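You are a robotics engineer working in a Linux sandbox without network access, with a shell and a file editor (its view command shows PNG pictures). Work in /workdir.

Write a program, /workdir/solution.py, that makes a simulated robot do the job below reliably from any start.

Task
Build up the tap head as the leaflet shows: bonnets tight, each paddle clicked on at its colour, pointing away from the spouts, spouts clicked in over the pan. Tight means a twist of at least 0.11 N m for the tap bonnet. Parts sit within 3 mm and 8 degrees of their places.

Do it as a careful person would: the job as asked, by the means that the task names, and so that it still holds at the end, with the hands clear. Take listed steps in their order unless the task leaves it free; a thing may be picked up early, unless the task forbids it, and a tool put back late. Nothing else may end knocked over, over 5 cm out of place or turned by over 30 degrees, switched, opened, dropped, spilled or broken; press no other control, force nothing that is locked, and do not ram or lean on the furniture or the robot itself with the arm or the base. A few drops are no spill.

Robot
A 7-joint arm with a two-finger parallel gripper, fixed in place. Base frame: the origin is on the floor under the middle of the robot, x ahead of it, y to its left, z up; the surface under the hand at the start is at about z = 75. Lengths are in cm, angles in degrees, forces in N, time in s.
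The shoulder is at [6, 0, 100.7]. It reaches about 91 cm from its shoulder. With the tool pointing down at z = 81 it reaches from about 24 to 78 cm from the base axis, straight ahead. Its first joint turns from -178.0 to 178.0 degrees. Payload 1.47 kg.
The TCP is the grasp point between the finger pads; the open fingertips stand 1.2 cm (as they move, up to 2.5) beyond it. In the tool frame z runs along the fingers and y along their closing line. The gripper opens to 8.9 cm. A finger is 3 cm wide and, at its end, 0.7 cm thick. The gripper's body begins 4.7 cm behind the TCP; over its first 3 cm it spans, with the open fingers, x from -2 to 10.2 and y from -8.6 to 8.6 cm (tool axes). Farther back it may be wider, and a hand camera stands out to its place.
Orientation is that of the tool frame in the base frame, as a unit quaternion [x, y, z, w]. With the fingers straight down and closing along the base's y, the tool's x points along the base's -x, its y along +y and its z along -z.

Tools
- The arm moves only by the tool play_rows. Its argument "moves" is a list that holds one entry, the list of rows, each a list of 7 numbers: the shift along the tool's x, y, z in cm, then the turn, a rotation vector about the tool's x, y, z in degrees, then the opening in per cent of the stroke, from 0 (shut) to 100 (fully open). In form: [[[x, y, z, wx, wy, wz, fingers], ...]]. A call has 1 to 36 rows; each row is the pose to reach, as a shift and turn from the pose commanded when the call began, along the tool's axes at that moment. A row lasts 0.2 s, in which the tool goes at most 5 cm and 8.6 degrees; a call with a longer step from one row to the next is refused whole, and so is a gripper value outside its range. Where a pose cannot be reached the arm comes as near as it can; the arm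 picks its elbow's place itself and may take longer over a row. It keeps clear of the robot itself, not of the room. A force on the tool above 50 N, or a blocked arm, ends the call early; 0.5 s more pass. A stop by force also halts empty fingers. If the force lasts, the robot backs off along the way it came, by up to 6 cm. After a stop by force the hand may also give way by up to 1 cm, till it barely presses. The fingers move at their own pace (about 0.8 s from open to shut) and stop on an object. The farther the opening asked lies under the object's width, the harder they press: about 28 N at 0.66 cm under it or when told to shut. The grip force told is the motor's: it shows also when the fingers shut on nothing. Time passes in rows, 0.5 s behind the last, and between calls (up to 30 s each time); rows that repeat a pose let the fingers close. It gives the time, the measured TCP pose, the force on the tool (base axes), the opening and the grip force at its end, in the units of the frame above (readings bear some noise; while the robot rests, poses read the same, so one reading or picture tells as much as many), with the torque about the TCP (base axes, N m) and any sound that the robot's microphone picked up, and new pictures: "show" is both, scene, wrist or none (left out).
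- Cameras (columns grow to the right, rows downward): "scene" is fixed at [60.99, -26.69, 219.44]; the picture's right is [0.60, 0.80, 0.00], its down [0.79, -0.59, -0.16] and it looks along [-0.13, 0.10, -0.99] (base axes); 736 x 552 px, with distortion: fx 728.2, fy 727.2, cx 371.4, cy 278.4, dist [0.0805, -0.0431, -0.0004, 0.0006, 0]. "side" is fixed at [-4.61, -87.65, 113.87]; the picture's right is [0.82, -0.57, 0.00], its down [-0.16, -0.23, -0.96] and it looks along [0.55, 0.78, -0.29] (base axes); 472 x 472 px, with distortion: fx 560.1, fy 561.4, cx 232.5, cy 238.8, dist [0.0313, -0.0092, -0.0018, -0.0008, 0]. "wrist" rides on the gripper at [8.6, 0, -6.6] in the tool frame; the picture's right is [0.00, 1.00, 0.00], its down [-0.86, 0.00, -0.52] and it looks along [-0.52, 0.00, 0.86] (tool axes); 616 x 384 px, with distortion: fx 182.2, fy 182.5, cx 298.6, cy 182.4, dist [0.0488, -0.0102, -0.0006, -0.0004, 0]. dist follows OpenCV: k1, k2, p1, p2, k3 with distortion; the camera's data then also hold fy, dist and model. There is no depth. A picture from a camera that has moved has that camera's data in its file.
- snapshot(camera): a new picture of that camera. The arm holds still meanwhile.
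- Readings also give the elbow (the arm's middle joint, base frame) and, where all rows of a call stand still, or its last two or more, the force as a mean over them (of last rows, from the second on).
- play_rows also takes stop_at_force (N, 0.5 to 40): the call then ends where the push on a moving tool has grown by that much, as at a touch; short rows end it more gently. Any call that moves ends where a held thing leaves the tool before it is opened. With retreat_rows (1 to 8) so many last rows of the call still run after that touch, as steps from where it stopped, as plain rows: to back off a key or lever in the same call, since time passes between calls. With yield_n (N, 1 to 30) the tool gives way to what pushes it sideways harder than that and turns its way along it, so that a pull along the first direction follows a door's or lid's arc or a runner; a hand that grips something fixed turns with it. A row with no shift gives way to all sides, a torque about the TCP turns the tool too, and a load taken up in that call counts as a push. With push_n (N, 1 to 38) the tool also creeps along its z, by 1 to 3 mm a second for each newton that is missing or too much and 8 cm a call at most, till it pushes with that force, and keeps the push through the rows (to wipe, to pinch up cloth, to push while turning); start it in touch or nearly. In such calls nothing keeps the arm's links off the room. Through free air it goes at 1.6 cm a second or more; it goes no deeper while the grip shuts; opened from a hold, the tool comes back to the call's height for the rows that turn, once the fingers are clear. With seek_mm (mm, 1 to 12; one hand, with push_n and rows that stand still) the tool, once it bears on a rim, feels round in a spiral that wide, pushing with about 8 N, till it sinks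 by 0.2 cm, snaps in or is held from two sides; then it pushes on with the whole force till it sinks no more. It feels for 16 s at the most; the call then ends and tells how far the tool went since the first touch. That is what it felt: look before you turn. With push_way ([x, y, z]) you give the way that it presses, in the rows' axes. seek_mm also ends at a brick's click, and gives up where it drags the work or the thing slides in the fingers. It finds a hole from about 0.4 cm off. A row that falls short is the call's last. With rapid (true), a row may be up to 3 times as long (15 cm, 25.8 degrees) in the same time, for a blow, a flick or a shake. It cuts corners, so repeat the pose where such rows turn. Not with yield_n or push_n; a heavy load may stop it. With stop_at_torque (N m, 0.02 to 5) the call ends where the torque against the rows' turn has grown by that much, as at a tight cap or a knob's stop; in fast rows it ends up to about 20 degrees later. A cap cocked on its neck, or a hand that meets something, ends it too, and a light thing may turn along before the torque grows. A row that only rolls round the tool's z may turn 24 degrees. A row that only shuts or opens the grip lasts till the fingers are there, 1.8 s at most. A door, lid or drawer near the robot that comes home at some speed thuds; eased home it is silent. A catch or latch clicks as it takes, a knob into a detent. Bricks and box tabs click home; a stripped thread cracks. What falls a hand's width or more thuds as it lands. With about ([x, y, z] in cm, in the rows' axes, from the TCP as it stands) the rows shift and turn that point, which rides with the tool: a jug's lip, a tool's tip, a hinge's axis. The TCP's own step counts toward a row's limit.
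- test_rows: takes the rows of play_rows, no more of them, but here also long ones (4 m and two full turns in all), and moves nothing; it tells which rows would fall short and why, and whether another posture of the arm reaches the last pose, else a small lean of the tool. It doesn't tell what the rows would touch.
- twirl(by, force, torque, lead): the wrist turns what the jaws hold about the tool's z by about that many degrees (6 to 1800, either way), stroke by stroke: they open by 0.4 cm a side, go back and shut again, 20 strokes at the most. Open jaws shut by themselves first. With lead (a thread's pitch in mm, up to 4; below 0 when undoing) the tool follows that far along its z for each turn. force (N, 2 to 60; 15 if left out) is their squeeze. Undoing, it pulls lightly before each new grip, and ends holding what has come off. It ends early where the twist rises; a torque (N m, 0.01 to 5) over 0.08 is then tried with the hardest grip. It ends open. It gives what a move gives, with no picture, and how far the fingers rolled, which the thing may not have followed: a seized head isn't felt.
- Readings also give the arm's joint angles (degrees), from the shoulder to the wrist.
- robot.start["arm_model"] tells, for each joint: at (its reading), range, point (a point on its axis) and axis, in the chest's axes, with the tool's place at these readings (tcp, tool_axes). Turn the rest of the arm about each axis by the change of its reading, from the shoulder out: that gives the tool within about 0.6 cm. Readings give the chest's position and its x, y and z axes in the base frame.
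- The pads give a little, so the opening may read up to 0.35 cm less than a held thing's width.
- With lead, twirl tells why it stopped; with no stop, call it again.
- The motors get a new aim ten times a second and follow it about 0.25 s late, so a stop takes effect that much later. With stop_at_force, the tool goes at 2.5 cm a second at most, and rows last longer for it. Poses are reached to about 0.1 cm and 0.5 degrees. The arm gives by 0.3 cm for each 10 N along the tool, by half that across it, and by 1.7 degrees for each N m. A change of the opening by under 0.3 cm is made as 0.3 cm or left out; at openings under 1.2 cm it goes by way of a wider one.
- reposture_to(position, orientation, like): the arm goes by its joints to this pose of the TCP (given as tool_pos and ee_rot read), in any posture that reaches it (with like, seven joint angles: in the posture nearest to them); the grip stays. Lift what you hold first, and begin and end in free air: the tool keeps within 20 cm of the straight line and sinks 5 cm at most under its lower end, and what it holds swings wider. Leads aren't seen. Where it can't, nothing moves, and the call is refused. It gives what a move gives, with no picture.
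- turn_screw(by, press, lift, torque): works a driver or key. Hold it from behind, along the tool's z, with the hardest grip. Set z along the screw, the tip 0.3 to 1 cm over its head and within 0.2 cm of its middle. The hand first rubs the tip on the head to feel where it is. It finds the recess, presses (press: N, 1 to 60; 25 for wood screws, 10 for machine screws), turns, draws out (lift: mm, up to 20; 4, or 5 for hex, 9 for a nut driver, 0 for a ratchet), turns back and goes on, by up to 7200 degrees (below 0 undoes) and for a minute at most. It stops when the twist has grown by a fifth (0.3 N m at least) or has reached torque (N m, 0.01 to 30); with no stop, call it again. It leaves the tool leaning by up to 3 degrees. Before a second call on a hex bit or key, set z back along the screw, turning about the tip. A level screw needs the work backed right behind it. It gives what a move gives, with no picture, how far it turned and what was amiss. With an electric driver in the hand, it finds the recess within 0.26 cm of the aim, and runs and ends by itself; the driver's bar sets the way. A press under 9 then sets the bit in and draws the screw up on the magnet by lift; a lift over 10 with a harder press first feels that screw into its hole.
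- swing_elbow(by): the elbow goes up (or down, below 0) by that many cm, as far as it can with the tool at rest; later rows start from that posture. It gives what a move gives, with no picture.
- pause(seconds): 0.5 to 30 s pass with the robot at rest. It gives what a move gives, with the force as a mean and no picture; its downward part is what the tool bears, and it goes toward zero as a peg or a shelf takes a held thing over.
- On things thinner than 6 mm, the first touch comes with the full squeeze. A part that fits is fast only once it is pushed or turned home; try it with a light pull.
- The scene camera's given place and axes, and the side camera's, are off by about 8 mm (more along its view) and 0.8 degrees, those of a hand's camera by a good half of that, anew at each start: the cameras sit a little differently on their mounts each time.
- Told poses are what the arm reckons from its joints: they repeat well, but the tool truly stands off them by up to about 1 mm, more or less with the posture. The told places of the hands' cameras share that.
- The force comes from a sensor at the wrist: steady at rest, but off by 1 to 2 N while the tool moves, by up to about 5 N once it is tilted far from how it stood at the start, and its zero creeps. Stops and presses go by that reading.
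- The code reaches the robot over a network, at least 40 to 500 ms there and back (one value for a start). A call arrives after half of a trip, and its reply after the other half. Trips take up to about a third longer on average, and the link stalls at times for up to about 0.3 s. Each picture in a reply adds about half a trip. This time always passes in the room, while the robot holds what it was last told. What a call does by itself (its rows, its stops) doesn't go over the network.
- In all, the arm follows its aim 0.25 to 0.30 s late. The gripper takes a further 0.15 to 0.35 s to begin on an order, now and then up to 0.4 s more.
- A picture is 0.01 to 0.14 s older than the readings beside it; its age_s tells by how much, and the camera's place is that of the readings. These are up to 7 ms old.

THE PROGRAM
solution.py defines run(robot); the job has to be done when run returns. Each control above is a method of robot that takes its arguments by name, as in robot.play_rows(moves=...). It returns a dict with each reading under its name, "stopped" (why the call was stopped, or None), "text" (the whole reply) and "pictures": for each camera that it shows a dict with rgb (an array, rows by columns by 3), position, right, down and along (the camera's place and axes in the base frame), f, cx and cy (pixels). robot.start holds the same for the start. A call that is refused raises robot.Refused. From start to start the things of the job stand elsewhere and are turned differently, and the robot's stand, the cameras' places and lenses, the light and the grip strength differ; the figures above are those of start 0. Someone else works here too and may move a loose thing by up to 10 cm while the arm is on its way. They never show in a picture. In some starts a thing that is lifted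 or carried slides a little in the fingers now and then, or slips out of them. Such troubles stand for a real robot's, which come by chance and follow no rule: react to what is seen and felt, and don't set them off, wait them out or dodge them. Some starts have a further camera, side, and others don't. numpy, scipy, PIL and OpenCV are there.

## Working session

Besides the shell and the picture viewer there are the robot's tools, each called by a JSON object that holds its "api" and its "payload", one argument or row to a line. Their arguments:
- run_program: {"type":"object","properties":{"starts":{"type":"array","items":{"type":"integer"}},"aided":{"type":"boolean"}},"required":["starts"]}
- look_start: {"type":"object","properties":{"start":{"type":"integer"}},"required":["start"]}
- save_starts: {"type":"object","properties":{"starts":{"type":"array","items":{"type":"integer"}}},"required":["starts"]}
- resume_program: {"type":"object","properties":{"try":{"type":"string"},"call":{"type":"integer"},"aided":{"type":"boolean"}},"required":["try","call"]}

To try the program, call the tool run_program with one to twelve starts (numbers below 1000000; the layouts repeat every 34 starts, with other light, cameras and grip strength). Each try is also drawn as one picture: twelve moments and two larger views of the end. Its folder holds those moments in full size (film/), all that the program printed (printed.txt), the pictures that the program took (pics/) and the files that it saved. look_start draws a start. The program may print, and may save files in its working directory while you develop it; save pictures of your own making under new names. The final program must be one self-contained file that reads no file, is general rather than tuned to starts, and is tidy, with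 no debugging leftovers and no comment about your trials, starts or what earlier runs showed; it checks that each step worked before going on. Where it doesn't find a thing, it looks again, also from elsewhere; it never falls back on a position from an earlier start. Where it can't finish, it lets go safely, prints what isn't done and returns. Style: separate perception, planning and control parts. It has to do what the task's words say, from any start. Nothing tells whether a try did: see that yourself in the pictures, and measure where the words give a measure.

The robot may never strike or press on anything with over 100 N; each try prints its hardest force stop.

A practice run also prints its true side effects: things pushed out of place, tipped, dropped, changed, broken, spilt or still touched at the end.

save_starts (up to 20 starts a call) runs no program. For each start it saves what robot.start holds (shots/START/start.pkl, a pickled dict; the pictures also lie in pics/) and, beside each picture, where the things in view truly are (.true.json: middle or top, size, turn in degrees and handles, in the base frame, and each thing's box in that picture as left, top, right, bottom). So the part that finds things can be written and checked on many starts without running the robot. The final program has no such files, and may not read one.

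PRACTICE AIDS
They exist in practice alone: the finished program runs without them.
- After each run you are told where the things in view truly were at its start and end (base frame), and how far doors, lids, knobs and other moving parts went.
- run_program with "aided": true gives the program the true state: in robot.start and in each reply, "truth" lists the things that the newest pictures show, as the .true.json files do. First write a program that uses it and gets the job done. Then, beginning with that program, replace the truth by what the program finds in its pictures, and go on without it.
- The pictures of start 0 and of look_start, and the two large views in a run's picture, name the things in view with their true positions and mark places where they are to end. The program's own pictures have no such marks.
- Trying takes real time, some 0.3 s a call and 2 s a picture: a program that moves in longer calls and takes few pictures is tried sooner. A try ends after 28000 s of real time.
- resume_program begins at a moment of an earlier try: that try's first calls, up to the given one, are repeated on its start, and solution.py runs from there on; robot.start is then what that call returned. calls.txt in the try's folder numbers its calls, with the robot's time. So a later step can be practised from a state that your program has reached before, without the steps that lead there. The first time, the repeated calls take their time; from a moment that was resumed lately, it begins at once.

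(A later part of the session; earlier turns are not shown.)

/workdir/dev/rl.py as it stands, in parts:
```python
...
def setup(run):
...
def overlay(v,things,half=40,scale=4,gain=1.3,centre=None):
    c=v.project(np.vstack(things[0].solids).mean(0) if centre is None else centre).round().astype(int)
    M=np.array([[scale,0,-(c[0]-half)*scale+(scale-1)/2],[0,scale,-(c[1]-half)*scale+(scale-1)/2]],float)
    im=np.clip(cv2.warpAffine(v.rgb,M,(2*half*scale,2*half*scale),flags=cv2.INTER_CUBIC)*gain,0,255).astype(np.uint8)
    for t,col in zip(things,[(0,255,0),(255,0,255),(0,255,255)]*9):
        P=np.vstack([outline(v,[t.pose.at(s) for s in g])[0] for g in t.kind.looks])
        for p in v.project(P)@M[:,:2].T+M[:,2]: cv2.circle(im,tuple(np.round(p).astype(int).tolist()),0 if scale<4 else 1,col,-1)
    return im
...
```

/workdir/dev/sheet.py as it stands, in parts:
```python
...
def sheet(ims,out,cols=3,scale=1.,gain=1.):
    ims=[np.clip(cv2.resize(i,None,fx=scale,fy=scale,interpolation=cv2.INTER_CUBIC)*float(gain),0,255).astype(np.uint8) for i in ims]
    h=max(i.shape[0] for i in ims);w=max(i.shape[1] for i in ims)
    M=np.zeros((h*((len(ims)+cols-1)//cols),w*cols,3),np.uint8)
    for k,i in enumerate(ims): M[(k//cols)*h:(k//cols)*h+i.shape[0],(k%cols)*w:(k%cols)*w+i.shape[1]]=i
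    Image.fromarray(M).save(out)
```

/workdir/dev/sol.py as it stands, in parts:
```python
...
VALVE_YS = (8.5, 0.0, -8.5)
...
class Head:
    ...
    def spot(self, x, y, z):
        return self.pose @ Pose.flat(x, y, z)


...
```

```bash
cd /workdir && cat src/20_taphead.py src/50_kin.py; cat dev/build.py dev/shim.py dev/rl.py
```

```text
# =============================================================================
# Perception: the tap head, which also serves to calibrate the hand camera
# =============================================================================

@dataclass
class Head:
    pose: Pose
    colours: tuple                               # colour of each valve, in the order of VALVE_YS

    def spot(self, x, y, z):
        return self.pose @ Pose.flat(x, y, z)


def mark_strength(rgb, colour):
    """How strongly pixels show a mark's colour; linear, so that edges stay in place."""
    red, green, blue = np.moveaxis(rgb, -1, 0)
    return {"red": red - green, "yellow": (red + green) / 2 - blue, "blue": blue - red}[colour]


def mark_candidates(view):
    """For each colour, the places on the deck's level of small blobs amid something pale."""
    points = plane_grid(Pose.flat(*view.camera.p[:2], BENCH_Z + DECK_Z), 48, 48, 0.25)
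    rgb = view.sample(view.rgb, points)
    around = chroma(cv2.medianBlur(rgb.astype(np.uint8), 15))
    red, blue = np.moveaxis(chroma(cv2.blur(rgb, (3, 3))) - around, -1, 0)
    pale = (np.abs(around[..., 0] - around[..., 1]) < 0.45) & (view.sample(view.map("open"), points) > 0.99)
    found = []
    for mask in ((red > 0.3) & (blue > -0.3), (blue < -0.35) & (red < 0.35), blue - red > 0.3):
        count, labels, stats, _ = cv2.connectedComponentsWithStats((mask & pale).astype(np.uint8))
        found.append([points[labels == k].mean(0) for k in range(1, count) if 9 < stats[k, cv2.CC_STAT_AREA] < 80])
    return found


def shows_sockets(view, pose):
    """Whether a plain deck with three dark spout sockets lies at a pose."""
    deck = view.sample(view.map("light"), pose.at([[x, y, DECK_Z] for x in (-0.5, 1) for y in (-4.25, 4.25)]))
    holes = [view.sample(view.map("light"), plane_grid(pose @ Pose.flat(SOCKET_X, y, DECK_Z), 0.6, 0.6, 0.2)).min()
             for y in VALVE_YS]
    return deck.min() > 0.6 * deck.max() and max(holes) < 0.7 * np.median(deck)


def find_head(view, shoulder):
    """The tap head from its three colour marks in a row, or None."""
    found = mark_candidates(view)
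    best, best_misfit = None, 0.9
    for index in np.ndindex(*(len(places) for places in found)):
        marks = np.array([places[i] for places, i in zip(found, index)])
        middle = marks.mean(0)
        along = np.linalg.svd(marks - middle)[2][0]
        if np.cross(middle - shoulder, along)[2] < 0:
            along = -along
        order = np.argsort(-(marks @ along))
        misfit = np.linalg.norm(marks[order] - middle - np.outer(VALVE_YS, along), axis=1).max()
        if misfit < best_misfit:
            pose = Pose.flat(*middle, heading(along) - 90) @ Pose.flat(-MARK_X, -MARK_DY, -DECK_Z)
            if shows_sockets(view, pose):
                best, best_misfit = Head(pose, tuple(COLOURS[i] for i in order)), misfit
    return best


def blob_centre(view, spot, strength, area, search):
    """Pixel of the middle of a flat patch of known area near a spot, or None if it isn't whole."""
    step = 0.06
    points = plane_grid(spot, search, search, step)
    pixels = view.project(points)
    value = strength(lookup(view.rgb, pixels))
    value = value - np.median(value)
    peak = np.percentile(value, 100 * (1 - 0.4 * area / (2 * search) ** 2))
    if peak < 12:
        return None
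    count, labels, stats, _ = cv2.connectedComponentsWithStats((value > peak / 2).astype(np.uint8))
    label = 1 + np.argmin(np.abs(stats[1:count, cv2.CC_STAT_AREA] * step ** 2 - area))
    sides = stats[label, 2:4] * step
    if abs(stats[label, cv2.CC_STAT_AREA] * step ** 2 / area - 1) > 0.3 or sides.max() > 1.3 * sides.min():
        return None
    near = cv2.dilate((labels == label).astype(np.uint8), np.ones((7, 7), np.uint8))
    if (lookup(view.map("open"), pixels)[near > 0] < 0.99).any():
        return None
    weight = ramp(value / peak, 0.25, 0.75) * near
    return view.project((points * weight[..., None]).sum((0, 1)) / weight.sum())


def head_features(view, head, search=1.4):
    """(point in the head's frame, pixel) of each colour mark and spout socket that shows whole."""
    wanted = []
    for y, colour in zip(VALVE_YS, head.colours):
        wanted.append(((MARK_X, y + MARK_DY, DECK_Z), lambda rgb, c=colour: mark_strength(rgb, c),
                       MARK_SIDE ** 2, search))
        wanted.append(((SOCKET_X, y, DECK_Z), lambda rgb: -rgb.mean(-1),
                       np.pi * SOCKET_RADIUS ** 2, search - 0.3))
    seen = [(np.array(point), blob_centre(view, head.spot(*point), *how)) for point, *how in wanted]
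    return [(point, pixel) for point, pixel in seen if pixel is not None]


def calibrate(views, head, rig):
    """Fits the camera's mounting error and the head's pose together. Gives the misfit in pixels."""
    def unpack(v):
        return Pose(v[:3], turn(v[3:6])), Pose.flat(*v[6:])

    prior = np.array([0.6, 0.6, 0.8, 0.8, 0.8, 0.8])
    values = np.r_[rig.error.p, turn_vector(rig.error.R), head.pose.p, head.pose.yaw]
    misfit = np.inf
    for search in (2.4, 1.4, 1.4):
        seen = [(view, *map(np.array, zip(*found))) for view in views
                if (found := head_features(view, head, search))]
        if sum(len(points) for _, points, _ in seen) < 2 * len(views):
            return np.inf

        def residuals(v):
            error, pose = unpack(v)
            off = [(view.project(pose.at(points), view.told @ error) - pixels).ravel()
                   for view, points, pixels in seen]
            return np.concatenate(off + [0.3 * v[:6] / prior, [0.3 * (v[8] - BENCH_Z) / 0.15]])

        result = least_squares(residuals, values, loss="soft_l1", f_scale=0.4)
        values, misfit = result.x, float(np.median(np.abs(result.fun)))
        rig.error, head.pose = unpack(values)
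    return misfit


def learn_colours(views, head, rig):
    """Takes the chroma of the deck and of the bench from pictures of the head."""
    deck = head.pose.at([[x, y, DECK_Z] for x in (-1, 0, 1) for y in (-12, -4.25, 4.25, 12)])
    bench = plane_grid(head.spot(-8, 0, 0), 18, 35, 1.0).reshape(-1, 3)
    whites, others = [], []
    for view in views:
        for points, samples in ((deck, whites), (bench, others)):
            samples.append(view.sample(view.map("chroma"), points)[view.sample(view.map("open"), points) > 0.99])
        view.forget()
    rig.white = np.median(np.vstack(whites), 0)
    others = np.vstack(others)
    rig.wood = np.median(others[(others - rig.white) @ [1.0, -1.0] > 0.35], 0)


# =============================================================================
# Planning: the arm's reach and its paths
# =============================================================================

class Kinematics:
    """The arm as robot.start describes it, taken with its elbow up."""

    def __init__(self, start):
        model = start["arm_model"]
        chest = Pose(np.array(start["chest position"], float), np.array(start["chest axes"], float).T)
        self.zero = np.array(model["at"], float)
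        self.limits = np.array(model["range"], float)
        self.points = chest.at(model["point"])
        self.axes = np.array(model["axis"], float) @ chest.R.T
        self.tool = chest @ Pose(np.array(model["tcp"], float), np.array(model["tool_axes"], float).T)
        self.shoulder = self.points[0]

    def forward(self, angles):
        """The tool's pose, and each joint's point and axis."""
        moved = Pose(np.zeros(3), np.eye(3))
        points, axes = [], []
        for point, axis, change in zip(self.points, self.axes, angles - self.zero):
            points.append(moved.at(point))
            axes.append(moved.R @ axis)
            rotation = turn(axis * change)
            moved = moved @ Pose(point - rotation @ point, rotation)
        return moved @ self.tool, np.array(points), np.array(axes)

    def polar(self, pose):
        """[radius, azimuth, height, lean x, lean y, twist] of a tool pose, seen from the shoulder."""
        offset = pose.p - self.shoulder
        azimuth = heading(offset)
        R = about_z(-azimuth) @ pose.R
        across = np.cross(-UP, R[:, 2])
        lean = np.degrees(np.arctan2(np.linalg.norm(across), -R[2, 2])) * across / (np.linalg.norm(across) + 1e-12)
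        twist = heading((turn(-lean) @ R @ TOOL_DOWN)[:, 0]) % 360
        return np.array([np.hypot(*offset[:2]), azimuth, pose.p[2], lean[0], lean[1], twist])

    def from_polar(self, values):
        radius, azimuth, z, lean_x, lean_y, twist = values
        swing = about_z(azimuth)
        return Pose(np.r_[(self.shoulder + radius * swing[:, 0])[:2], z],
                    swing @ turn([lean_x, lean_y, 0.0]) @ tool_axes(twist))

    def solve(self, pose):
        """Joint angles for a pose, clear of the joints' ends and of full stretch, or None."""
        radius, azimuth, *_, twist = self.polar(pose)
        angles = np.array([azimuth, radius - 35.0, 0.0, 190.0 - 1.6 * radius, 0.0, 55.0, 180.0 - twist])
        freedom = np.array([1.0, 1.0, 0.2, 1.0, 1.0, 1.0, 1.0])
        margin = np.array([7.0, 7.0, 7.0, 1.0, 7.0, 7.0, 7.0])
        for _ in range(25):
            tool, points, axes = self.forward(angles)
            error = np.r_[pose.p - tool.p, 20 * np.radians(turn_vector(pose.R @ tool.R.T))]
            if np.linalg.norm(error) < 0.1:
                inside = (angles > self.limits[:, 0] + margin) & (angles < self.limits[:, 1] - margin)
                return angles if inside.all() and angles[3] > 38 and abs(angles[4]) < 100 and angles[5] > 18 else None
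            jacobian = np.hstack([np.cross(axes, tool.p - points), 20 * axes]).T * freedom
            step = np.degrees(jacobian.T @ np.linalg.solve(jacobian @ jacobian.T + 0.5 * np.eye(6), error))
            angles = angles + freedom * step * min(1.0, 25 / np.abs(step).max())
        return None

    def may_reach(self, pose):
        """A quick first test: how far from the shoulder the wrist would have to be."""
        return np.linalg.norm(pose.at([0, 0, -24.7]) - self.shoulder) < 76.0

    def reaches(self, *poses):
        return all(self.solve(pose) is not None for pose in poses)

    def within(self, pose, inner, outer):
        """A pose brought to between two distances from the robot; there the tool needs no lean."""
        values = self.polar(pose)
        if not inner <= values[0] <= outer:
            values[0] = np.clip(values[0], inner, outer)
            values[3:5] *= 0.5
        return self.from_polar(values)

    def sweep(self, stations, wrist):
        """Poses along arcs round the shoulder, through some stations, that keep the wrist within its range."""
        values = [self.polar(pose) for pose in stations]
        values[0][5] += 360 * round((180 - wrist - values[0][5]) / 360)
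        for k in range(1, len(values) // 2):
            values[k][5] = values[0][5] + wrap(values[k][5] - values[0][5])
        poses = []
        for a, b in zip(values, values[1:]):
            b[1] = a[1] + wrap(b[1] - a[1])
            size = np.abs(b - a) @ [1 / 2, max(a[0], b[0]) / 110, 1 / 2, 1 / 3, 1 / 3, 1 / 3]
            count = int(size + 0.999)
            poses += [self.from_polar(a + (b - a) * k / count) for k in range(1, count + 1)]
        return poses or stations[-1:]


def line(start, goal, step=2.0):
    """Poses along a straight move."""
    shift, spin = goal.p - start.p, turn_vector(goal.R @ start.R.T)
    count = int(max(np.linalg.norm(shift) / step, np.linalg.norm(spin) / 3.0) + 0.999)
    return [Pose(start.p + shift * k / count, turn(spin * k / count) @ start.R) for k in range(1, count + 1)]


def cornered(*legs):
    """One path of several legs; the pose between two legs is given twice, so that it is met."""
    return [pose for leg in legs for pose in leg + leg[-1:]][:-1]


import glob,sys
s=''.join(open(f).read() for f in sorted(glob.glob('/workdir/src/*.py')))
open('/workdir/dev/sol.py','w').write(s)
if 'lib' not in sys.argv:
    for a in sys.argv[1:]:
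        if a.endswith('.py'): s+='\n'+open(a).read()
    if 'final' not in sys.argv: s+=open('/workdir/dev/shim.py').read()
    open('/workdir/solution.py','w').write(s)


# ---- development recorder (not part of the final program) ----
import pickle as _pickle, time as _time, traceback as _tb, sys as _sys
class _Recorder:
    def __init__(self, robot):
        self._r = robot; self.start = robot.start; self.Refused = robot.Refused
        self.log = [("start", {}, self._pack(robot.start), "")]
    def _pack(self, r):
        r = dict(r)
        r["pictures"] = {c: {**p, "rgb": cv2.imencode(".png", np.asarray(p["rgb"]))[1]} for c, p in (r.get("pictures") or {}).items()}
        return r
    def __getattr__(self, name):
        def call(**kw):
            r = getattr(self._r, name)(**kw)
            where = ">".join(f.name for f in _tb.extract_stack()[:-1] if f.filename.endswith("solution.py"))
            self.log.append((name, kw, self._pack(r), where))
            return r
        return call
_run = run
def run(robot):
    rec = _Recorder(robot); t = _time.time()
    import builtins, io
    lines = []; real = builtins.print
    def quiet(*a, **k):
        s = io.StringIO(); real(*a, file=s, **k); lines.append(f"[{len(rec.log)-1}] " + s.getvalue())
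    builtins.print = quiet
    try:
        _run(rec)
    except SystemExit:
        pass
    finally:
        builtins.print = real
        _pickle.dump(rec.log, open("log.pkl", "wb")); open("out.txt", "w").write("".join(lines))
        print("real", round(_time.time() - t), "cpu", round(_time.process_time()), "|", lines[-1][:200] if lines else "")
"""helpers to load run logs"""
import sys,pickle,glob; sys.path.insert(0,'/workdir/dev')
import numpy as np,cv2
import sol
from sol import *
from sheet import sheet
def path(run):
    return sorted(glob.glob(f'/workdir/runs/*{run}'))[-1]
def load(run):
    return pickle.load(open(path(run)+'/log.pkl','rb'))
def pic(r,c='wrist'):
    p=dict(r['pictures'][c]); p['rgb']=cv2.imdecode(p['rgb'],1); return p
def views(log,rig=None):
    s=log[0][2]
    rig=rig or Rig(told_tool(s).inverse()@told_camera(s['pictures']['wrist']))
    out=[];op=s['opening']
    for i,(n,kw,r,w) in enumerate(log):
        op=r.get('opening',op)
        if 'wrist' in r['pictures']:
            v=View(pic(r),op,rig); v.i=i; v.where=w; v.truth=r.get('truth'); out.append(v)
    return out,rig
SH=np.array([6,0,100.7])
def setup(run):
    log=load(run); vs,rig=views(log)
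    f=path(run)+'/calib.pkl'
    import os
    if os.path.exists(f):
        rig.error,rig.wood,rig.white,rig.mount,hp,hc=[Pose(*x) if isinstance(x,list) else x for x in pickle.load(open(f,'rb'))]; head=Head(hp,hc)
    else:
        cal=[v for v in vs if 'calibrate' in v.where][-8:]
        ms=[]
        for v in cal:
            ms.append(told_tool(log[v.i-1][2]).inverse()@v.told)
        rig.mount=Pose(np.mean([m.p for m in ms],0),Rotation.from_matrix([m.R for m in ms]).mean().as_matrix())
        head=find_head(cal[0],SH); m=calibrate(cal,head,rig); learn_colours(cal,head,rig)
        pickle.dump([[x.p,x.R] if isinstance(x,Pose) else x for x in (rig.error,rig.wood,rig.white,rig.mount,head.pose,head.colours)],open(f,'wb'))
    for v in vs: v.forget()
    return log,vs,rig,head
def truths(vs):
    T={}
    for v in vs:
        for t in v.truth or []: T[(t['name'],tuple(t['centre']))]=t
    return list(T.values())
SURV=['014_start1','014_start10']+[f'015_start{k}' for k in (36,39,45,48,50,55,58,59,62,66,34)]
def true_thing(t):
    n=t['name']; c=np.array(t['centre']); z=t['foot_top_z'][0]; y=t['yaw']; d=lambda a: about_z(a)[:,0]
    if t['tilt']>45:
        k={'tap spring':SPRING}.get(n)
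        if k is None: return None
        return Thing(k,k.laid(1,Pose.flat(c[0],c[1],c[2]-.7,y+180)))
    if 'pan' in n: return Thing(PAN,Pose.flat(c[0],c[1],z,y+90))
    if 'grille' in n: return Thing(GRILLE,Pose.flat(c[0],c[1],z,y+90))
    if 'plunger' in n: return Thing(PLUNGER,Pose.flat(c[0],c[1],z))
    if 'spring' in n: return Thing(SPRING,Pose.flat(c[0],c[1],z))
    if 'bonnet' in n: return Thing(BONNET,Pose.flat(c[0],c[1],z))
    if 'paddle' in n: c=c-1.85*d(y+90); return Thing(PADDLE,Pose.flat(c[0],c[1],z,y+90),n.split()[0])
    if 'spout' in n:
        c=c-2.85*d(y-90); R=about_z(y+90)@turn([0,-3,0]); return Thing(SPOUT,Pose(np.r_[c[:2],z]+0.1*d(y+90),R))
def overlay(v,things,half=40,scale=4,gain=1.3,centre=None):
    c=v.project(np.vstack(things[0].solids).mean(0) if centre is None else centre).round().astype(int)
    M=np.array([[scale,0,-(c[0]-half)*scale+(scale-1)/2],[0,scale,-(c[1]-half)*scale+(scale-1)/2]],float)
    im=np.clip(cv2.warpAffine(v.rgb,M,(2*half*scale,2*half*scale),flags=cv2.INTER_CUBIC)*gain,0,255).astype(np.uint8)
    for t,col in zip(things,[(0,255,0),(255,0,255),(0,255,255)]*9):
        P=np.vstack([outline(v,[t.pose.at(s) for s in g])[0] for g in t.kind.looks])
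        for p in v.project(P)@M[:,:2].T+M[:,2]: cv2.circle(im,tuple(np.round(p).astype(int).tolist()),0 if scale<4 else 1,col,-1)
    return im
def near_views(vs,p,dmax=38,steep=.6):
    out=[v for v in vs if np.linalg.norm(v.camera.p-p)<dmax and unit(v.camera.p-p)[2]>steep and (v.sample(v.map('open'),p+ring(1.2,0.5,6))>.99).all()]
    return sorted(out,key=lambda v:np.linalg.norm(v.camera.p-p))
def stock_of(run):
    log,vs,rig,head=setup(run); sv=[v for v in vs if 'survey' in v.where or 'calibrate' in v.where][:18]
    st=Stock(head,[Thing(TAP_HEAD,head.pose)]); st.update(sv); return st,Kinematics(log[0][2]),[t for t in map(true_thing,truths(sv)) if t],rig
```

```bash
cd /workdir && ls runs | tr '\n' ' '; ls dev; cat dev/surveys.py dev/dry.py dev/show.py
```

```text
003_start0 004_start0 005_start0 006_start0 007_start0 008_start0 009_start0 010_start0 011_start0 012_start0 013_start0 014_start1 014_start10 014_start16 014_start5 015_start34 015_start36 015_start39 015_start45 015_start48 015_start50 015_start53 015_start55 015_start58 015_start59 015_start62 015_start66 016_start0 016_start1 017_start78 017_start79 017_start80 017_start82 017_start83 017_start87 017_start89 017_start92 017_start93 017_start96 018_start102 018_start107 018_start112 018_start113 018_start116 018_start134 019_start104 019_start105 019_start107 019_start108 019_start109 019_start110 019_start114 019_start115 019_start117 019_start118 020_start107 020_start116 021_start0 021_start1 021_start105 021_start115 aid.py
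ba0.py
base.py
build.py
cam.py
carry.py
drop.py
dry.py
inhand.py
meas.py
pairs.py
py
rl.py
sheet.py
shim.py
show.py
sol.py
spdata.py
springs.py
src_ctx5
surveys.py
x0.npy
"""all recorded surveys: (run, k, views, head, rig, true things, fixed)"""
from rl import *
import os,sys
def surveys(run):
    log,vs,rig,head=setup(run); groups=[]; prev=None
    for v in vs:
        if 'survey' in v.where or 'calibrate' in v.where:
            if not prev or len(groups[-1])>=(18 if len(groups)==1 else 10) : groups.append([])
            groups[-1].append(v); prev=True
        else: prev=False
    for k,g in enumerate(groups):
        if len(g)<10: continue
        T={}
        for v in g:
            for t in v.truth or []:
                key=next((q for q in T if q[0]==t['name'] and np.linalg.norm(np.array(q[1])-t['centre'])<.4),(t['name'],tuple(t['centre']))); T[key]=t
        T=[x for x in map(true_thing,T.values()) if x]
        onhead=lambda t: abs(head.pose.local(t.middle)[1])<12 and t.middle[2]>76.5 and -12<head.pose.local(t.middle)[0]<3 and not(t.kind is SPRING and t.middle[2]<78)
        fixed=[Thing(TAP_HEAD,head.pose)]+[t for t in T if onhead(t)]
        yield k,g,head,rig,[t for t in T if not onhead(t)],fixed,Kinematics(log[0][2])
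def aided_runs():
    return [os.path.basename(p) for p in sorted(glob.glob('/workdir/runs/0*')) if int(os.path.basename(p)[:3])>=14 and os.path.exists(p+'/log.pkl') and 'truth' in load(os.path.basename(p))[0][2] and not p.endswith(('014_start5','014_start16','015_start53'))]
PLACES={PAN:(POCKET_X,0,.6),GRILLE:(POCKET_X,0,1),PLUNGER:(0,8.5,4.6),SPRING:(0,0,6.3),BONNET:(0,0,6.6),PADDLE:(0,0,7.8),SPOUT:(-4,0,2.7)}
def check(run):
  res=[]
  for k,g,head,rig,T,fixed,kin in surveys(run):
    if k>2: break
    st=Stock(head,fixed); st.update(g); out=[]
    H=lambda t: head.pose.local(t.middle)[:2].round().astype(int).tolist()
    for t in T:
        d=min([np.linalg.norm(t.middle-h.middle) for h in st.loose if h.kind is t.kind]+[9])
        x,y=H(t)
        if d>.7 and not (t.kind is SPRING and -14<x<-5 and abs(y)<14): out.append(f'MISS {t.name}{H(t)}')
    for h in st.loose:
        if h.kind in PLACES and h.kind is not SPOUT and st.beyond_tape(h.pose)<3 and min([np.linalg.norm(t.middle-h.middle) for t in T if h.kind is t.kind]+[9])>.7: out.append(f'false {h.name}{H(h)}{h.support:.2f}')
    pickle.dump((head.pose.p,head.pose.R,head.colours,[(t.kind.name,t.pose.p,t.pose.R,t.colour,t.support,t.kind.solids if t.kind.name=='leaflet' else None) for t in fixed+st.loose],len(fixed),st.unknown.astype(np.float16),[(t.kind.name,t.pose.p,t.pose.R) for t in T]),open(f'/tmp/stock_{run}_{k}.pkl','wb'))
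    for v in g: v.forget()
    if out: res.append(f"{run} {k} {' | '.join(out)}")
  return res
if __name__=='__main__':
    from multiprocessing import Pool
    cv2.setNumThreads(1)
    with Pool(2,maxtasksperchild=1) as p:
        for r in p.imap(check,sys.argv[1:] or aided_runs()):
            for l in r: print(l,flush=True)
"""dry run of the planning over recorded stocks"""
from rl import *
import os,sys,time
KINDS={k.name:k for k in (PAN,GRILLE,PLUNGER,SPRING,BONNET,PADDLE,SPOUT,RACK,PEG_PLATE,TAP_HEAD)}
def load_stock(f):
    hp,hR,hc,things,nf,unk,T=pickle.load(open(f,'rb')); head=Head(Pose(hp,hR),hc)
    things=[Thing(KINDS.get(n) or Kind(n,sol,[]),Pose(p,R),c,s) for n,p,R,c,s,sol in things]
    T=[Thing(KINDS[n],Pose(p,R)) for n,p,R in T]
    loose=[t for t in things[nf:] if t.kind is not SPRING]+[t for t in T if t.kind is SPRING]
    return Stock(head,things[:nf],loose,unk.astype(np.float32))
def dry(f,verbose=False):
    st=load_stock(f); run=os.path.basename(f)[6:-6]; s=load(run)[0][2]; kin=Kinematics(s); head=st.head
    mount=told_tool(s).inverse()@told_camera(s['pictures']['wrist']); out=[]
    state={'aim':kin.from_polar([45,heading(head.pose.p-kin.shoulder),100,0,0,180])}
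    class A:
        kinematics=kin; rig=Rig(mount); opening=FULL_OPENING; grip=FULL_OPENING; aim=state['aim']; reading={'grip_force':0,'joint angles':[0]*7}
        pose=property(lambda s:s.aim); wrist=property(lambda s:180-kin.polar(s.aim)[5])
        def follow(s,p,speed=0): s.aim=p[-1]; s.opening=s.grip; s.n=getattr(s,'n',0)+len(p)
        def move(s,g,speed=0): s.aim=g
        def feel(s,g,*a): s.aim=g; return False
        def set_grip(s,o): s.grip=o; s.opening=o+(.3 if o<s.opening else 0)
        def look(s): pass
    arm=A(); h=Handler(arm,st); h.confirm=lambda *a:None; h.holding=lambda:True
    for n in ('check_hold','note_hold'): setattr(h,n,lambda *a:None)
    sol.print=lambda *a:None
    st_=h.move_aside
    def aside(t,*a): out.append(f'(stage {t.name})'); return st_(t,*a)
    h.move_aside=aside
    jobs=[(None,t) for t in st.loose if t.kind is SPRING and -14.5<head.pose.local(t.middle)[0]<-5.5 and abs(head.pose.local(t.middle)[1])<13.5]
    jobs+=[(PAN,(POCKET_X,0,.6),4.5,''),(GRILLE,(POCKET_X,0,1),3.5,'')]
    for k,x,z,ht in ((PLUNGER,0,4.6,4),(SPRING,0,6.45,4),(BONNET,0,6.0,4.4),(PADDLE,0,7.8,2.6),(SPOUT,-4,2.7,2.6)):
        jobs+=[(k,(x,y,z),ht,c if k is PADDLE else '') for y,c in zip(VALVE_YS,head.colours)]
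    for j in jobs:
        t=j[1] if j[0] is None else max([t for t in st.loose if t.kind is j[0] and t.colour==j[3]],key=lambda t:t.support,default=None)
        if t is None: out.append(f'no {j[0].name}'); continue
        try:
            if j[0] is None: st_(t,h.inspect(t)); continue
            place=head.spot(*j[1]); seat=h.bring(t,place,j[2]); arm.aim=seat
            st.fixed.append(replace(h.part,pose=place)); h.let_go()
        except Trouble as e:
            out.append(f'FAIL {t.name} {head.pose.local(t.middle)[:2].round().tolist()} r{kin.polar(t.pose)[0]:.0f}: {e}')
            if verbose: import traceback; traceback.print_exc(); return st,h,t,kin
            h.part=h.grasp=None; arm.aim=state['aim']
            if t in st.loose: st.loose.remove(t)
    return f"{run} L{int(run.split('t')[-1])%34} {' | '.join(out)}" if out else ''
if __name__=='__main__':
    from multiprocessing import Pool
    cv2.setNumThreads(1)
    with Pool(2) as p:
        for r in p.imap(dry,[f'/tmp/stock_{a}_0.pkl' for a in sys.argv[1:]] or sorted(glob.glob('/tmp/stock_*_0.pkl'))):
            if r: print(r,flush=True)
from rl import *
import sys
log=load(sys.argv[1]); k=Kinematics(log[0][2])
for i in range(int(sys.argv[2]),min(int(sys.argv[3])+1,len(log))):
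    n,kw,r,w=log[i]
    if n=='snapshot': print(i,'snap',w.split('>')[-2]); continue
    rows=kw.get('moves',[[]])[0]
    print(i,n[:5],'>'.join(w.split('>')[-5:-2]),len(rows),np.round(rows[-1],1).tolist() if rows else '',{a:b for a,b in kw.items() if a not in('moves','push_way','like')},r['tool_pos'],k.polar(told_tool(r))[3:].round().tolist(),'F',r['ft_force'],'w',r['opening'],np.round(r['joint angles']).astype(int).tolist() if len(sys.argv)>4 else '',(r['stopped'] or '')[:110],[l[:90] for l in r['text'].splitlines() if l.split(':')[0] not in r and not l.startswith('stopped')] or '')
```

```bash
cd /workdir && python dev/build.py lib && (cd dev && nohup ./py surveys.py > /tmp/surveys.out 2>&1 &) ; cat dev/py dev/sheet.py; cat runs/019_start104/out.txt | cut -c1-170 | head -120
```

```text
#!/bin/bash
cd /workdir; PYTHONPATH=$PYTHONPATH:/workdir/dev exec python "$@"
import sys,pickle,numpy as np,cv2
from PIL import Image
def sheet(ims,out,cols=3,scale=1.,gain=1.):
    ims=[np.clip(cv2.resize(i,None,fx=scale,fy=scale,interpolation=cv2.INTER_CUBIC)*float(gain),0,255).astype(np.uint8) for i in ims]
    h=max(i.shape[0] for i in ims);w=max(i.shape[1] for i in ims)
    M=np.zeros((h*((len(ims)+cols-1)//cols),w*cols,3),np.uint8)
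    for k,i in enumerate(ims): M[(k//cols)*h:(k//cols)*h+i.shape[0],(k%cols)*w:(k%cols)*w+i.shape[1]]=i
    Image.fromarray(M).save(out)
[38] clearing the pocket
[44] the pan
[46]   seen pan 0.63 [0.01 0.13] [29.96 23.88 75.  ]
[48]   seen pan 0.62 [0.   0.01] [29.96 23.89 75.  ]
[51]   took pan 5.6 18.4 [ 34.  45.  78.   0.  -0. 227.] -3.1
[58]   down True -0.02
[61] the grille
[63]   seen grille 0.53 [-0.11  0.09] [31.47 -3.15 75.  ]
[65]   seen grille 0.52 [ 0.01 -0.03] [31.48 -3.19 75.  ]
[68]   took grille 0.6 25.8 [ 26.  -7.  79.   0.  -0. 180.] -9.7
[75]   down True 0.35
[76]   seek [-0.21  0.2  -0.07] None
[79] the red valve's plunger
[81]   seen plunger 0.54 [-0.11 -0.05] [62.01  5.01 75.  ]
[83]   seen plunger 0.42 [ 0.03 -0.01] [62.04  5.   75.  ]
[86]   took plunger 0.56 26.0 [ 56.   5.  80.   0.  -0. 256.] 2.4
[93]   down True 0.04
[96] the yellow valve's plunger
[98]   seen plunger 0.58 [-0.01  0.11] [41.32 40.41 75.  ]
[100]   seen plunger 0.48 [ 0.01 -0.  ] [41.33 40.41 75.  ]
[103]   took plunger 0.56 25.5 [ 54.  49.  80.   0.  -0. 183.] 12.8
[110]   down True 0.0
[113] the blue valve's plunger
[115]   seen plunger 0.61 [0.01 0.14] [38.67 23.23 75.  ]
[117]   seen plunger 0.48 [-0.   -0.01] [38.66 23.23 75.  ]
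[120]   took plunger 0.56 25.6 [ 40.  35.  80.   0.  -0. 177.] 9.8
[127]   down True 2.15
[128]   seek [-0.11  0.02 -0.03] stopped in row 4: it sank and bears again, or is held from t
[131] the red valve's spring
[131] TROUBLE no free way for the arm
[155]   seen spring 0.88 [ 0.05 -0.02] [64.9  54.13 75.  ]
[157]   seen spring 0.57 [0. 0.] [64.9  54.13 75.  ]
[160]   took spring 1.4 16.7 [ 79.  42.  78.  27. -24. 228.] 23.7
[167]   down True 0.02
[170] the yellow valve's spring
[172]   seen spring 0.89 [-0.06  0.12] [49.99 41.06 75.  ]
[174]   seen spring 0.49 [0. 0.] [49.99 41.06 75.  ]
[177]   took spring 1.48 16.0 [ 60.  43.  78.   0.  -0. 177.] -9.2
[184]   down False -0.15
[187] the blue valve's spring
[189]   seen spring 0.85 [0.05 0.17] [34.21 41.45 75.  ]
[191]   seen spring 0.47 [0. 0.] [34.21 41.45 75.  ]
[194]   took spring 1.44 15.7 [ 50.  56.  78.   0.  -0. 184.] -2.6
[201]   down False -0.16
[204] the red valve's bonnet
[206]   seen bonnet 0.7 [-0.03  0.09] [38.78 50.32 75.  ]
[208]   seen bonnet 0.54 [ 0.   -0.01] [38.78 50.31 75.  ]
[211]   took bonnet 3.12 15.6 [ 60.  57.  78.   0.  -0. 188.] -1.3
[218]   down True -0.11
[221] tightening the red valve's bonnet
[227]   rolled 200 None [ 0.03 -0.09 -0.2 ] [-1.0, -0.5, 6.3]
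[228]   twirled 879.0 the twist at the wrist rose to the torque asked for [ 0.04 -0.04 -0.61]
[230] the yellow valve's bonnet
[232]   seen bonnet 0.67 [-0.04  0.  ] [55.89 45.43 75.  ]
[234]   seen bonnet 0.54 [ 0.01 -0.  ] [55.9  45.43 75.  ]
[237]   took bonnet 3.08 16.3 [ 67.  42.  78.   0.  -0. 182.] 6.4
[244]   down True 0.34
[245]   seek [ 0.01 -0.05  0.05] stopped in row 4: it sank and bears again, or is held from t
[248] tightening the yellow valve's bonnet
[254]   rolled 200 None [ 0.   -0.08 -0.16] [0.3, -0.5, 3.8]
[255]   twirled 878.0 the twist at the wrist rose to the torque asked for [ 0.01 -0.06 -0.68]
[257] the blue valve's bonnet
[259]   seen bonnet 0.67 [ 0.01 -0.06] [64.09 45.54 75.  ]
[261]   seen bonnet 0.53 [ 0.   -0.01] [64.1  45.53 75.  ]
[264]   took bonnet 3.08 15.9 [ 73.  38.  78.  -0. -12. 180.] 3.0
[271]   down True 0.06
[274] tightening the blue valve's bonnet
[280]   rolled 200 None [-0.03 -0.09 -0.1 ] [-4.5, -0.7, 5.9]
[281]   twirled 879.0 the twist at the wrist rose to the torque asked for [-0.03 -0.03 -0.52]
[283] the red paddle
[285]   seen red paddle 0.81 [-0.05  0.03] [ 30.86 -26.36  75.  ]
[287]   seen red paddle 0.77 [-0.03  0.01] [ 30.84 -26.35  75.  ]
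[290]   took red paddle 2.16 18.5 [ 36. -47.  78.   0.  -0. 104.] -35.5
[297]   down True 0.17
[300] clicking the red paddle on
[304]   top 0.14
[305]   pressed ['heard: snap'] [ 0.06 -0.02  0.  ] [-2.0, -0.7, 32.9] None
[306]   eased [-0.35 -0.21  0.06] [-1.9, -0.2, 2.5] None
[308] the yellow paddle
[310]   seen yellow paddle 0.83 [-0.07  0.03] [ 48.48 -33.04  75.  ]
[312]   seen yellow paddle 0.71 [ 0.   -0.01] [ 48.48 -33.05  75.  ]
[315]   took yellow paddle 2.16 18.5 [ 54. -38.  78.   0.  -0. 207.] -24.1
[323]   down True 0.22
[326] clicking the yellow paddle on
[331]   top 0.15
[332]   pressed ['heard: snap'] [ 0.05 -0.    0.  ] [-1.6, -0.1, 32.0] None
[333]   eased [-0.4  -0.09  0.05] [-0.8, 0.0, 2.2] None
[335] the blue paddle
[337]   seen blue paddle 0.85 [-0.11  0.03] [ 59.07 -31.77  75.  ]
[339]   seen blue paddle 0.86 [-0.03  0.01] [ 59.04 -31.76  75.  ]
[342]   took blue paddle 2.16 18.7 [ 62. -31.  78.   0.  -0. 188.] -4.9
[349]   down True 0.16
[352] clicking the blue paddle on
[356]   top 0.16
[357]   pressed ['heard: snap'] [ 0.05 -0.01  0.  ] [-1.0, 0.5, 32.4] None
[358]   eased [-0.43 -0.06  0.06] [0.0, 0.6, 1.7] None
[360] the red valve's spout
[362]   seen spout 0.43 [-0.11 -0.05] [ 42.66 -12.79  75.1 ]
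[364]   seen spout 0.49 [0.03 0.  ] [ 42.69 -12.78  75.1 ]
[367]   took spout 1.0 27.4 [ 39. -20.  82.   3.   0. 278.] -1.5
[374]   down True -0.27
[375]   pressed ['heard: snap'] [ 0.04 -0.06 -0.39] [-1.4, -0.2, 18.1] None
[376]   eased [ 0.04 -0.07 -0.39] [0.0, -0.2, 0.0] None
[379] the yellow valve's spout
[381]   seen spout 0.41 [-0.05 -0.07] [ 48.6  -14.01  75.1 ]
[383]   seen spout 0.47 [0.02 0.01] [ 48.62 -14.    75.1 ]
[386]   took spout 1.0 26.7 [ 45. -19.  82.   3.   0. 278.] 6.5
[393]   down True -0.32
[394]   pressed ['heard: snap'] [-0.01 -0.05 -0.48] [-1.8, -0.7, 18.7] None
[395]   eased [-0.01 -0.05 -0.47] [-1.6, -0.2, 3.7] None
[398] the blue valve's spout
[400]   seen spout 0.44 [-0.07 -0.  ] [ 54.46 -15.14  75.1 ]
[402]   seen spout 0.48 [0.05 0.  ] [ 54.51 -15.14  75.1 ]
[405]   took spout 1.0 27.0 [ 51. -18.  82.   3.   0. 276.] 10.8
[412]   down True 0.77
[413]   seek [-0.05  0.02 -0.32] stopped in row 4: it sank and bears again, or is held from t
[414]   pressed ['heard: snap'] [-0.06 -0.07 -0.45] [-0.2, -0.3, 17.9] None
[415]   eased [-0.05 -0.07 -0.44] [-0.3, -0.1, 1.7] None
[419] done
```

```bash
cd /workdir && cat > /tmp/a.py <<'E'
from rl import *
ims=[]
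for run in ('019_start104','019_start109','019_start114'):
    log,vs,rig,head=setup(run)
    L=[v for v in vs if v.where.endswith('leave>look')]
    C=[v for v in vs if v.where.endswith('carry>look')]
    for name in ('fit_plunger','fit_spring'):
        for v,y in zip([v for v in L if name in v.where],VALVE_YS):
            ims.append(overlay(v,[],28,4,1.3,head.spot(0,y,7.2).p)[...,:])
sheet(ims,'v/a.png',6)
E
dev/py /tmp/a.py
```

```text
(no output)
```

View /workdir/v/a.png

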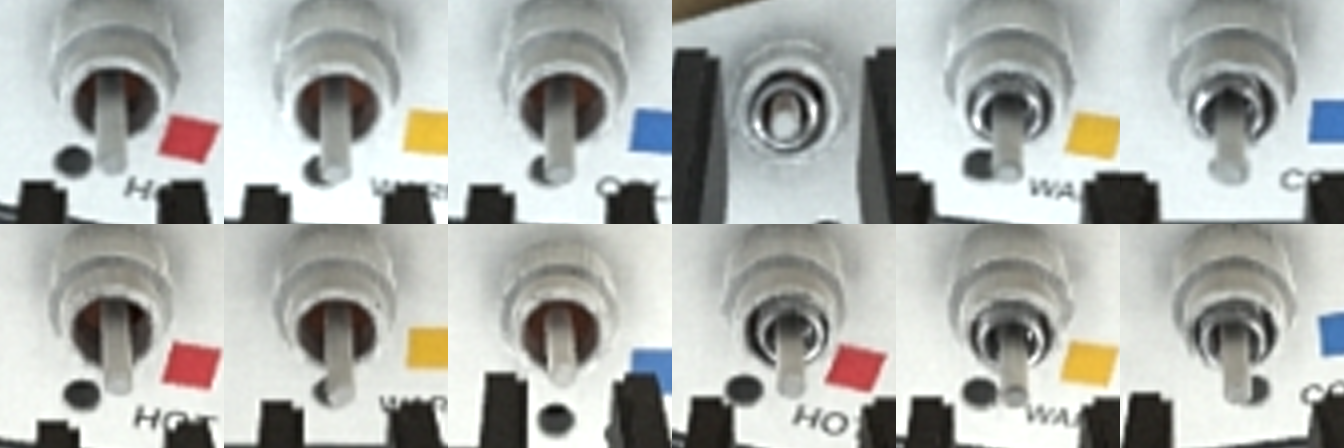

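```bash
cd /workdir && for r in 018_start107 018_start116 019_start107 020_start107 020_start116; do echo == $r; grep -n -B3 TROUBLE runs/$r/out.txt | grep -E "took|TROUBLE|down|seek" | cut -c1-130; done; cat /tmp/surveys.out
cat > /tmp/a.py <<'E'
from rl import *
ims=[]
for run in ('019_start104','019_start109'):
    log,vs,rig,head=setup(run)
    a=[v for v in vs if 'clear_pocket' in v.where][1]
    L=[v for v in vs if v.where.endswith('leave>look')]
    ims+=[v.rgb for v in (a,L[0],L[1])]
sheet(ims,'v/a.png',3,.8,1.2)
E
dev/py /tmp/a.py
```

```text
== 018_start107
5-[51]   took pan 5.6 18.2 [ 43.  70.  78.   0.  -0. 241.] 20.9
6:[54] TROUBLE the arm was stopped: stopped in row 2: the held thing left the tool; the commanded pose is now the measured one
9-[83]   took pan 5.6 17.7 [ 41.  71.  78.   0.  -0. 237.] 25.2
10:[88] TROUBLE the arm was stopped: stopped in row 8: the held thing left the tool; the commanded pose is now the measured one
11:[110] TROUBLE no  pan is in sight
12:[132] TROUBLE no  pan is in sight
13:[154] TROUBLE no  pan is in sight
14:[176] TROUBLE no  pan is in sight
== 018_start116
8-[71]   took pan 5.61 18.3 [ 30.  42.  78.   0.  -0. 223.] 6.9
9:[73] TROUBLE the arm was stopped: stopped in row 4: the held thing left the tool; the commanded pose is now the measured one
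12-[102]   took pan 5.61 16.8 [ 30.  42.  78.   0.  -0. 222.] 3.9
13:[105] TROUBLE the arm was stopped: stopped in row 2: the held thing left the tool; the commanded pose is now the measured one
22:[154] TROUBLE the fingers met something beside the grille
85-[391]   down True 0.15
88:[401] TROUBLE the arm fell short of a pose
89:[423] TROUBLE no red paddle is in sight
90:[445] TROUBLE no red paddle is in sight
== 019_start107
33-[147]   down False -0.13
36:[152] TROUBLE the spring is not where it was
44-[206]   took spring 1.56 19.7 [ 49.  23.  80.   0.  -0. 122.] 23.5
46:[218] TROUBLE the spring is not where it was
49:[249] TROUBLE the fingers met something beside the spring
52:[278] TROUBLE the fingers met something beside the spring
55:[307] TROUBLE the fingers met something beside the spring
58:[335] TROUBLE the fingers met something beside the spring
== 020_start107
9-[79]   took plunger 0.56 21.7 [ 69.  54.  80.   0.  -0. 239.] 15.7
11:[91] TROUBLE grille the grille cannot be got at
20-[154]   took plunger 0.56 21.7 [ 71.  78.  80.   0.  -0. 182.] 11.2
22:[166] TROUBLE grille the grille cannot be got at
31-[229]   took plunger 0.56 21.7 [ 60.  79.  80.   0.  -0. 180.] 18.1
33:[241] TROUBLE grille the grille cannot be got at
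42-[304]   took plunger 0.56 22.1 [ 62.  87.  80.   0.  -0. 176.] 20.6
44:[316] TROUBLE grille the grille cannot be got at
53-[379]   took plunger 0.56 21.6 [ 57.  91.  80.   0.  -0. 180.] 26.8
55:[391] TROUBLE grille the grille cannot be got at
64-[454]   took plunger 0.56 22.1 [ 61.  80.  80.   0.  -0. 183.] 18.1
66:[466] TROUBLE grille the grille cannot be got at
== 020_start116
6-[69]   took red paddle 2.17 17.0 [ 42. -58.  78.   0.  -0. 143.] 58.5
7:[75] TROUBLE paddle the arm was stopped: stopped in row 20: the held thing left the tool; the commanded pose is now the measured
22-[180]   took plunger 0.56 26.2 [ 57. -25.  80.   0.  -0. 145.] -15.4
24:[192] TROUBLE grille the grille cannot be got at
33-[256]   took plunger 0.56 27.0 [ 48.  29.  80.   0.  -0. 179.] -0.7
35:[269] TROUBLE grille the grille cannot be got at
44-[333]   took plunger 0.56 26.6 [ 46.  44.  80.   0.  -0. 184.] 11.7
46:[346] TROUBLE grille the grille cannot be got at
55-[409]   took plunger 0.56 26.9 [ 44.  40.  80.   0.  -0. 177.] 20.4
57:[422] TROUBLE grille the grille cannot be got at
66-[485]   took plunger 0.56 26.8 [ 46.  44.  80.   0.  -0. 184.] 16.9
68:[498] TROUBLE grille the grille cannot be got at
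71-[527]   took pan 5.61 17.1 [ 30.  42.  78.   0.  -0. 223.] -3.7
72:[529] TROUBLE pan the arm was stopped: stopped in row 4: the held thing left the tool; the commanded pose is now the measured o
python3.13: can't open file '/workdir/surveys.py': [Errno 2] No such file or directoryTraceback (most recent call last):
  File "/tmp/a.py", line 7, in <module>
    ims+=[v.rgb for v in (a,L[0],L[1])]
                                 ~^^^
IndexError: list index out of range
```

View /workdir/v/a.png

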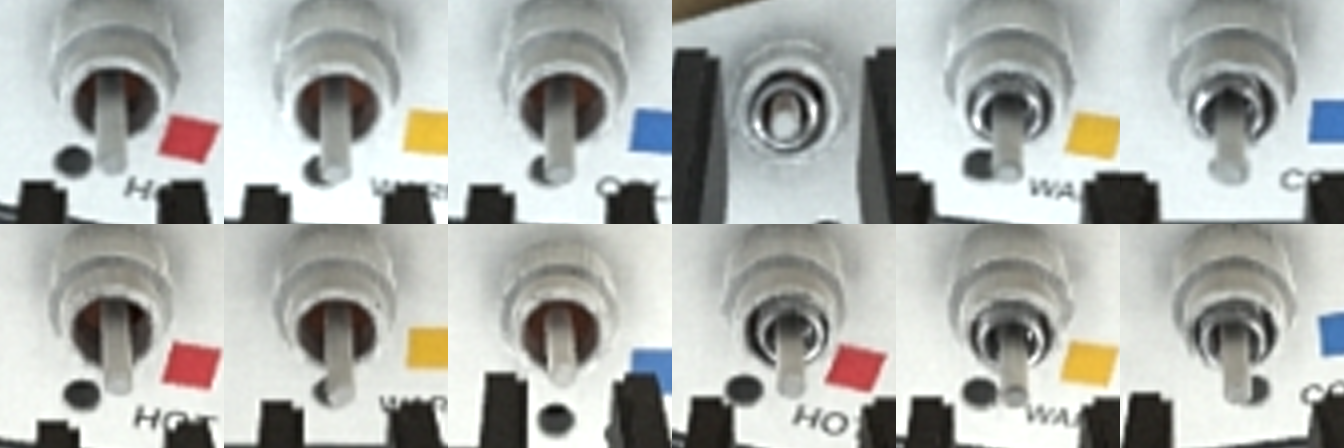

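```bash
cd /workdir && (nohup dev/py dev/surveys.py > /tmp/surveys.out 2>&1 &) ; rm v/a.png; sed -i "s/'019_start109'/'019_start105'/" /tmp/a.py; dev/py /tmp/a.py; dev/py dev/show.py 018_start116 69 74 | cut -c1-260; dev/py dev/show.py 019_start107 50 58 | cut -c1-220
```

```text
69 play_ take>move>follow 2 [-0.1, 0.1, 2.8, 0.0, -0.2, 0.4, 81.2] {} [28.16, 20.21, 80.71] [0.0, 0.0, 222.0] F [-0.2, 0.0, 0.2] w 7.25   
70 play_ feel><genexpr> 9 [-0.0, 0.0, 2.5, 0.0, 0.0, 0.0, 81.2] {'stop_at_force': 4.0} [28.17, 20.22, 78.08] [0.0, 0.0, 222.0] F [0.1, 0.0, 0.0] w 7.25   
71 play_ bring>take>set_grip 3 [0.0, 0.0, 0.0, 0.0, 0.0, 0.0, 55.2] {} [28.17, 20.23, 78.1] [0.0, 0.0, 222.0] F [0.1, -0.3, 0.4] w 5.61   
72 snap take
73 play_ take>move>follow 4 [-0.0, -0.0, -2.5, -0.3, 0.2, -0.1, 55.2] {} [28.11, 20.18, 80.67] [-0.0, -0.0, 222.0] F [-0.1, -0.3, -0.2] w 4.96  stopped in row 4: the held thing left the tool; the commanded pose is now the measured one 
74 play_ recover>let_go>set_grip 3 [0.0, 0.0, 0.0, 0.0, 0.0, 0.0, 64.9] {} [28.11, 20.18, 80.66] [-0.0, -0.0, 222.0] F [-0.1, -0.2, -0.5] w 5.77   
50 play_ feel><genexpr> 9 [0.0, 0.0, 2.5, 0.0, 0.0, 0.0, 81.2] {'stop_at_force': 4.0} [20.53, 39.99, 78.17] [0.0, -0.0, 241.0] F [-0.4, 0.0, 0.1] w 7.2   
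51 play_ bring>take>set_grip 3 [0.0, 0.0, 0.0, 0.0, 0.0, 0.0, 55.2] {} [20.52, 39.99, 78.17] [0.0, -0.0, 241.0] F [-0.5, -0.1, 0.2] w 5.6   
52 snap take
53 play_ take>move>follow 4 [0.0, 0.0, -2.5, -0.0, -0.1, -0.1, 55.2] {} [20.52, 40.01, 80.56] [0.0, -0.0, 241.0] F [-0.1, 0.2, -0.8] w 5.6   
54 play_ take>move>follow 2 [0.0, 0.0, -3.0, 0.0, 0.0, 0.0, 55.2] {} [20.55, 40.0, 83.57] [0.0, -0.0, 241.0] F [-0.4, -0.3, -0.7] w 5.6   
55 snap take
56 play_ carry>travel>follow 10 [-11.8, 13.4, 0.3, -0.0, -0.1, -4.5, 55.2] {} [38.41, 39.83, 83.23] [-0.0, -0.0, 265.0] F [-0.1, 0.2, -0.7] w 5.6   
57 snap carry
58 play_ feel><genexpr> 33 [0.0, -0.0, 4.8, 0.0, 0.0, 0.0, 55.2] {'stop_at_force': 3.0} [38.36, 39.86, 80.08] [-0.0, -0.0, 265.0] F [-0.2, 0.0, -0.8] w 5.6  stopped in row 24: the force on the tool changed by as much as 
```

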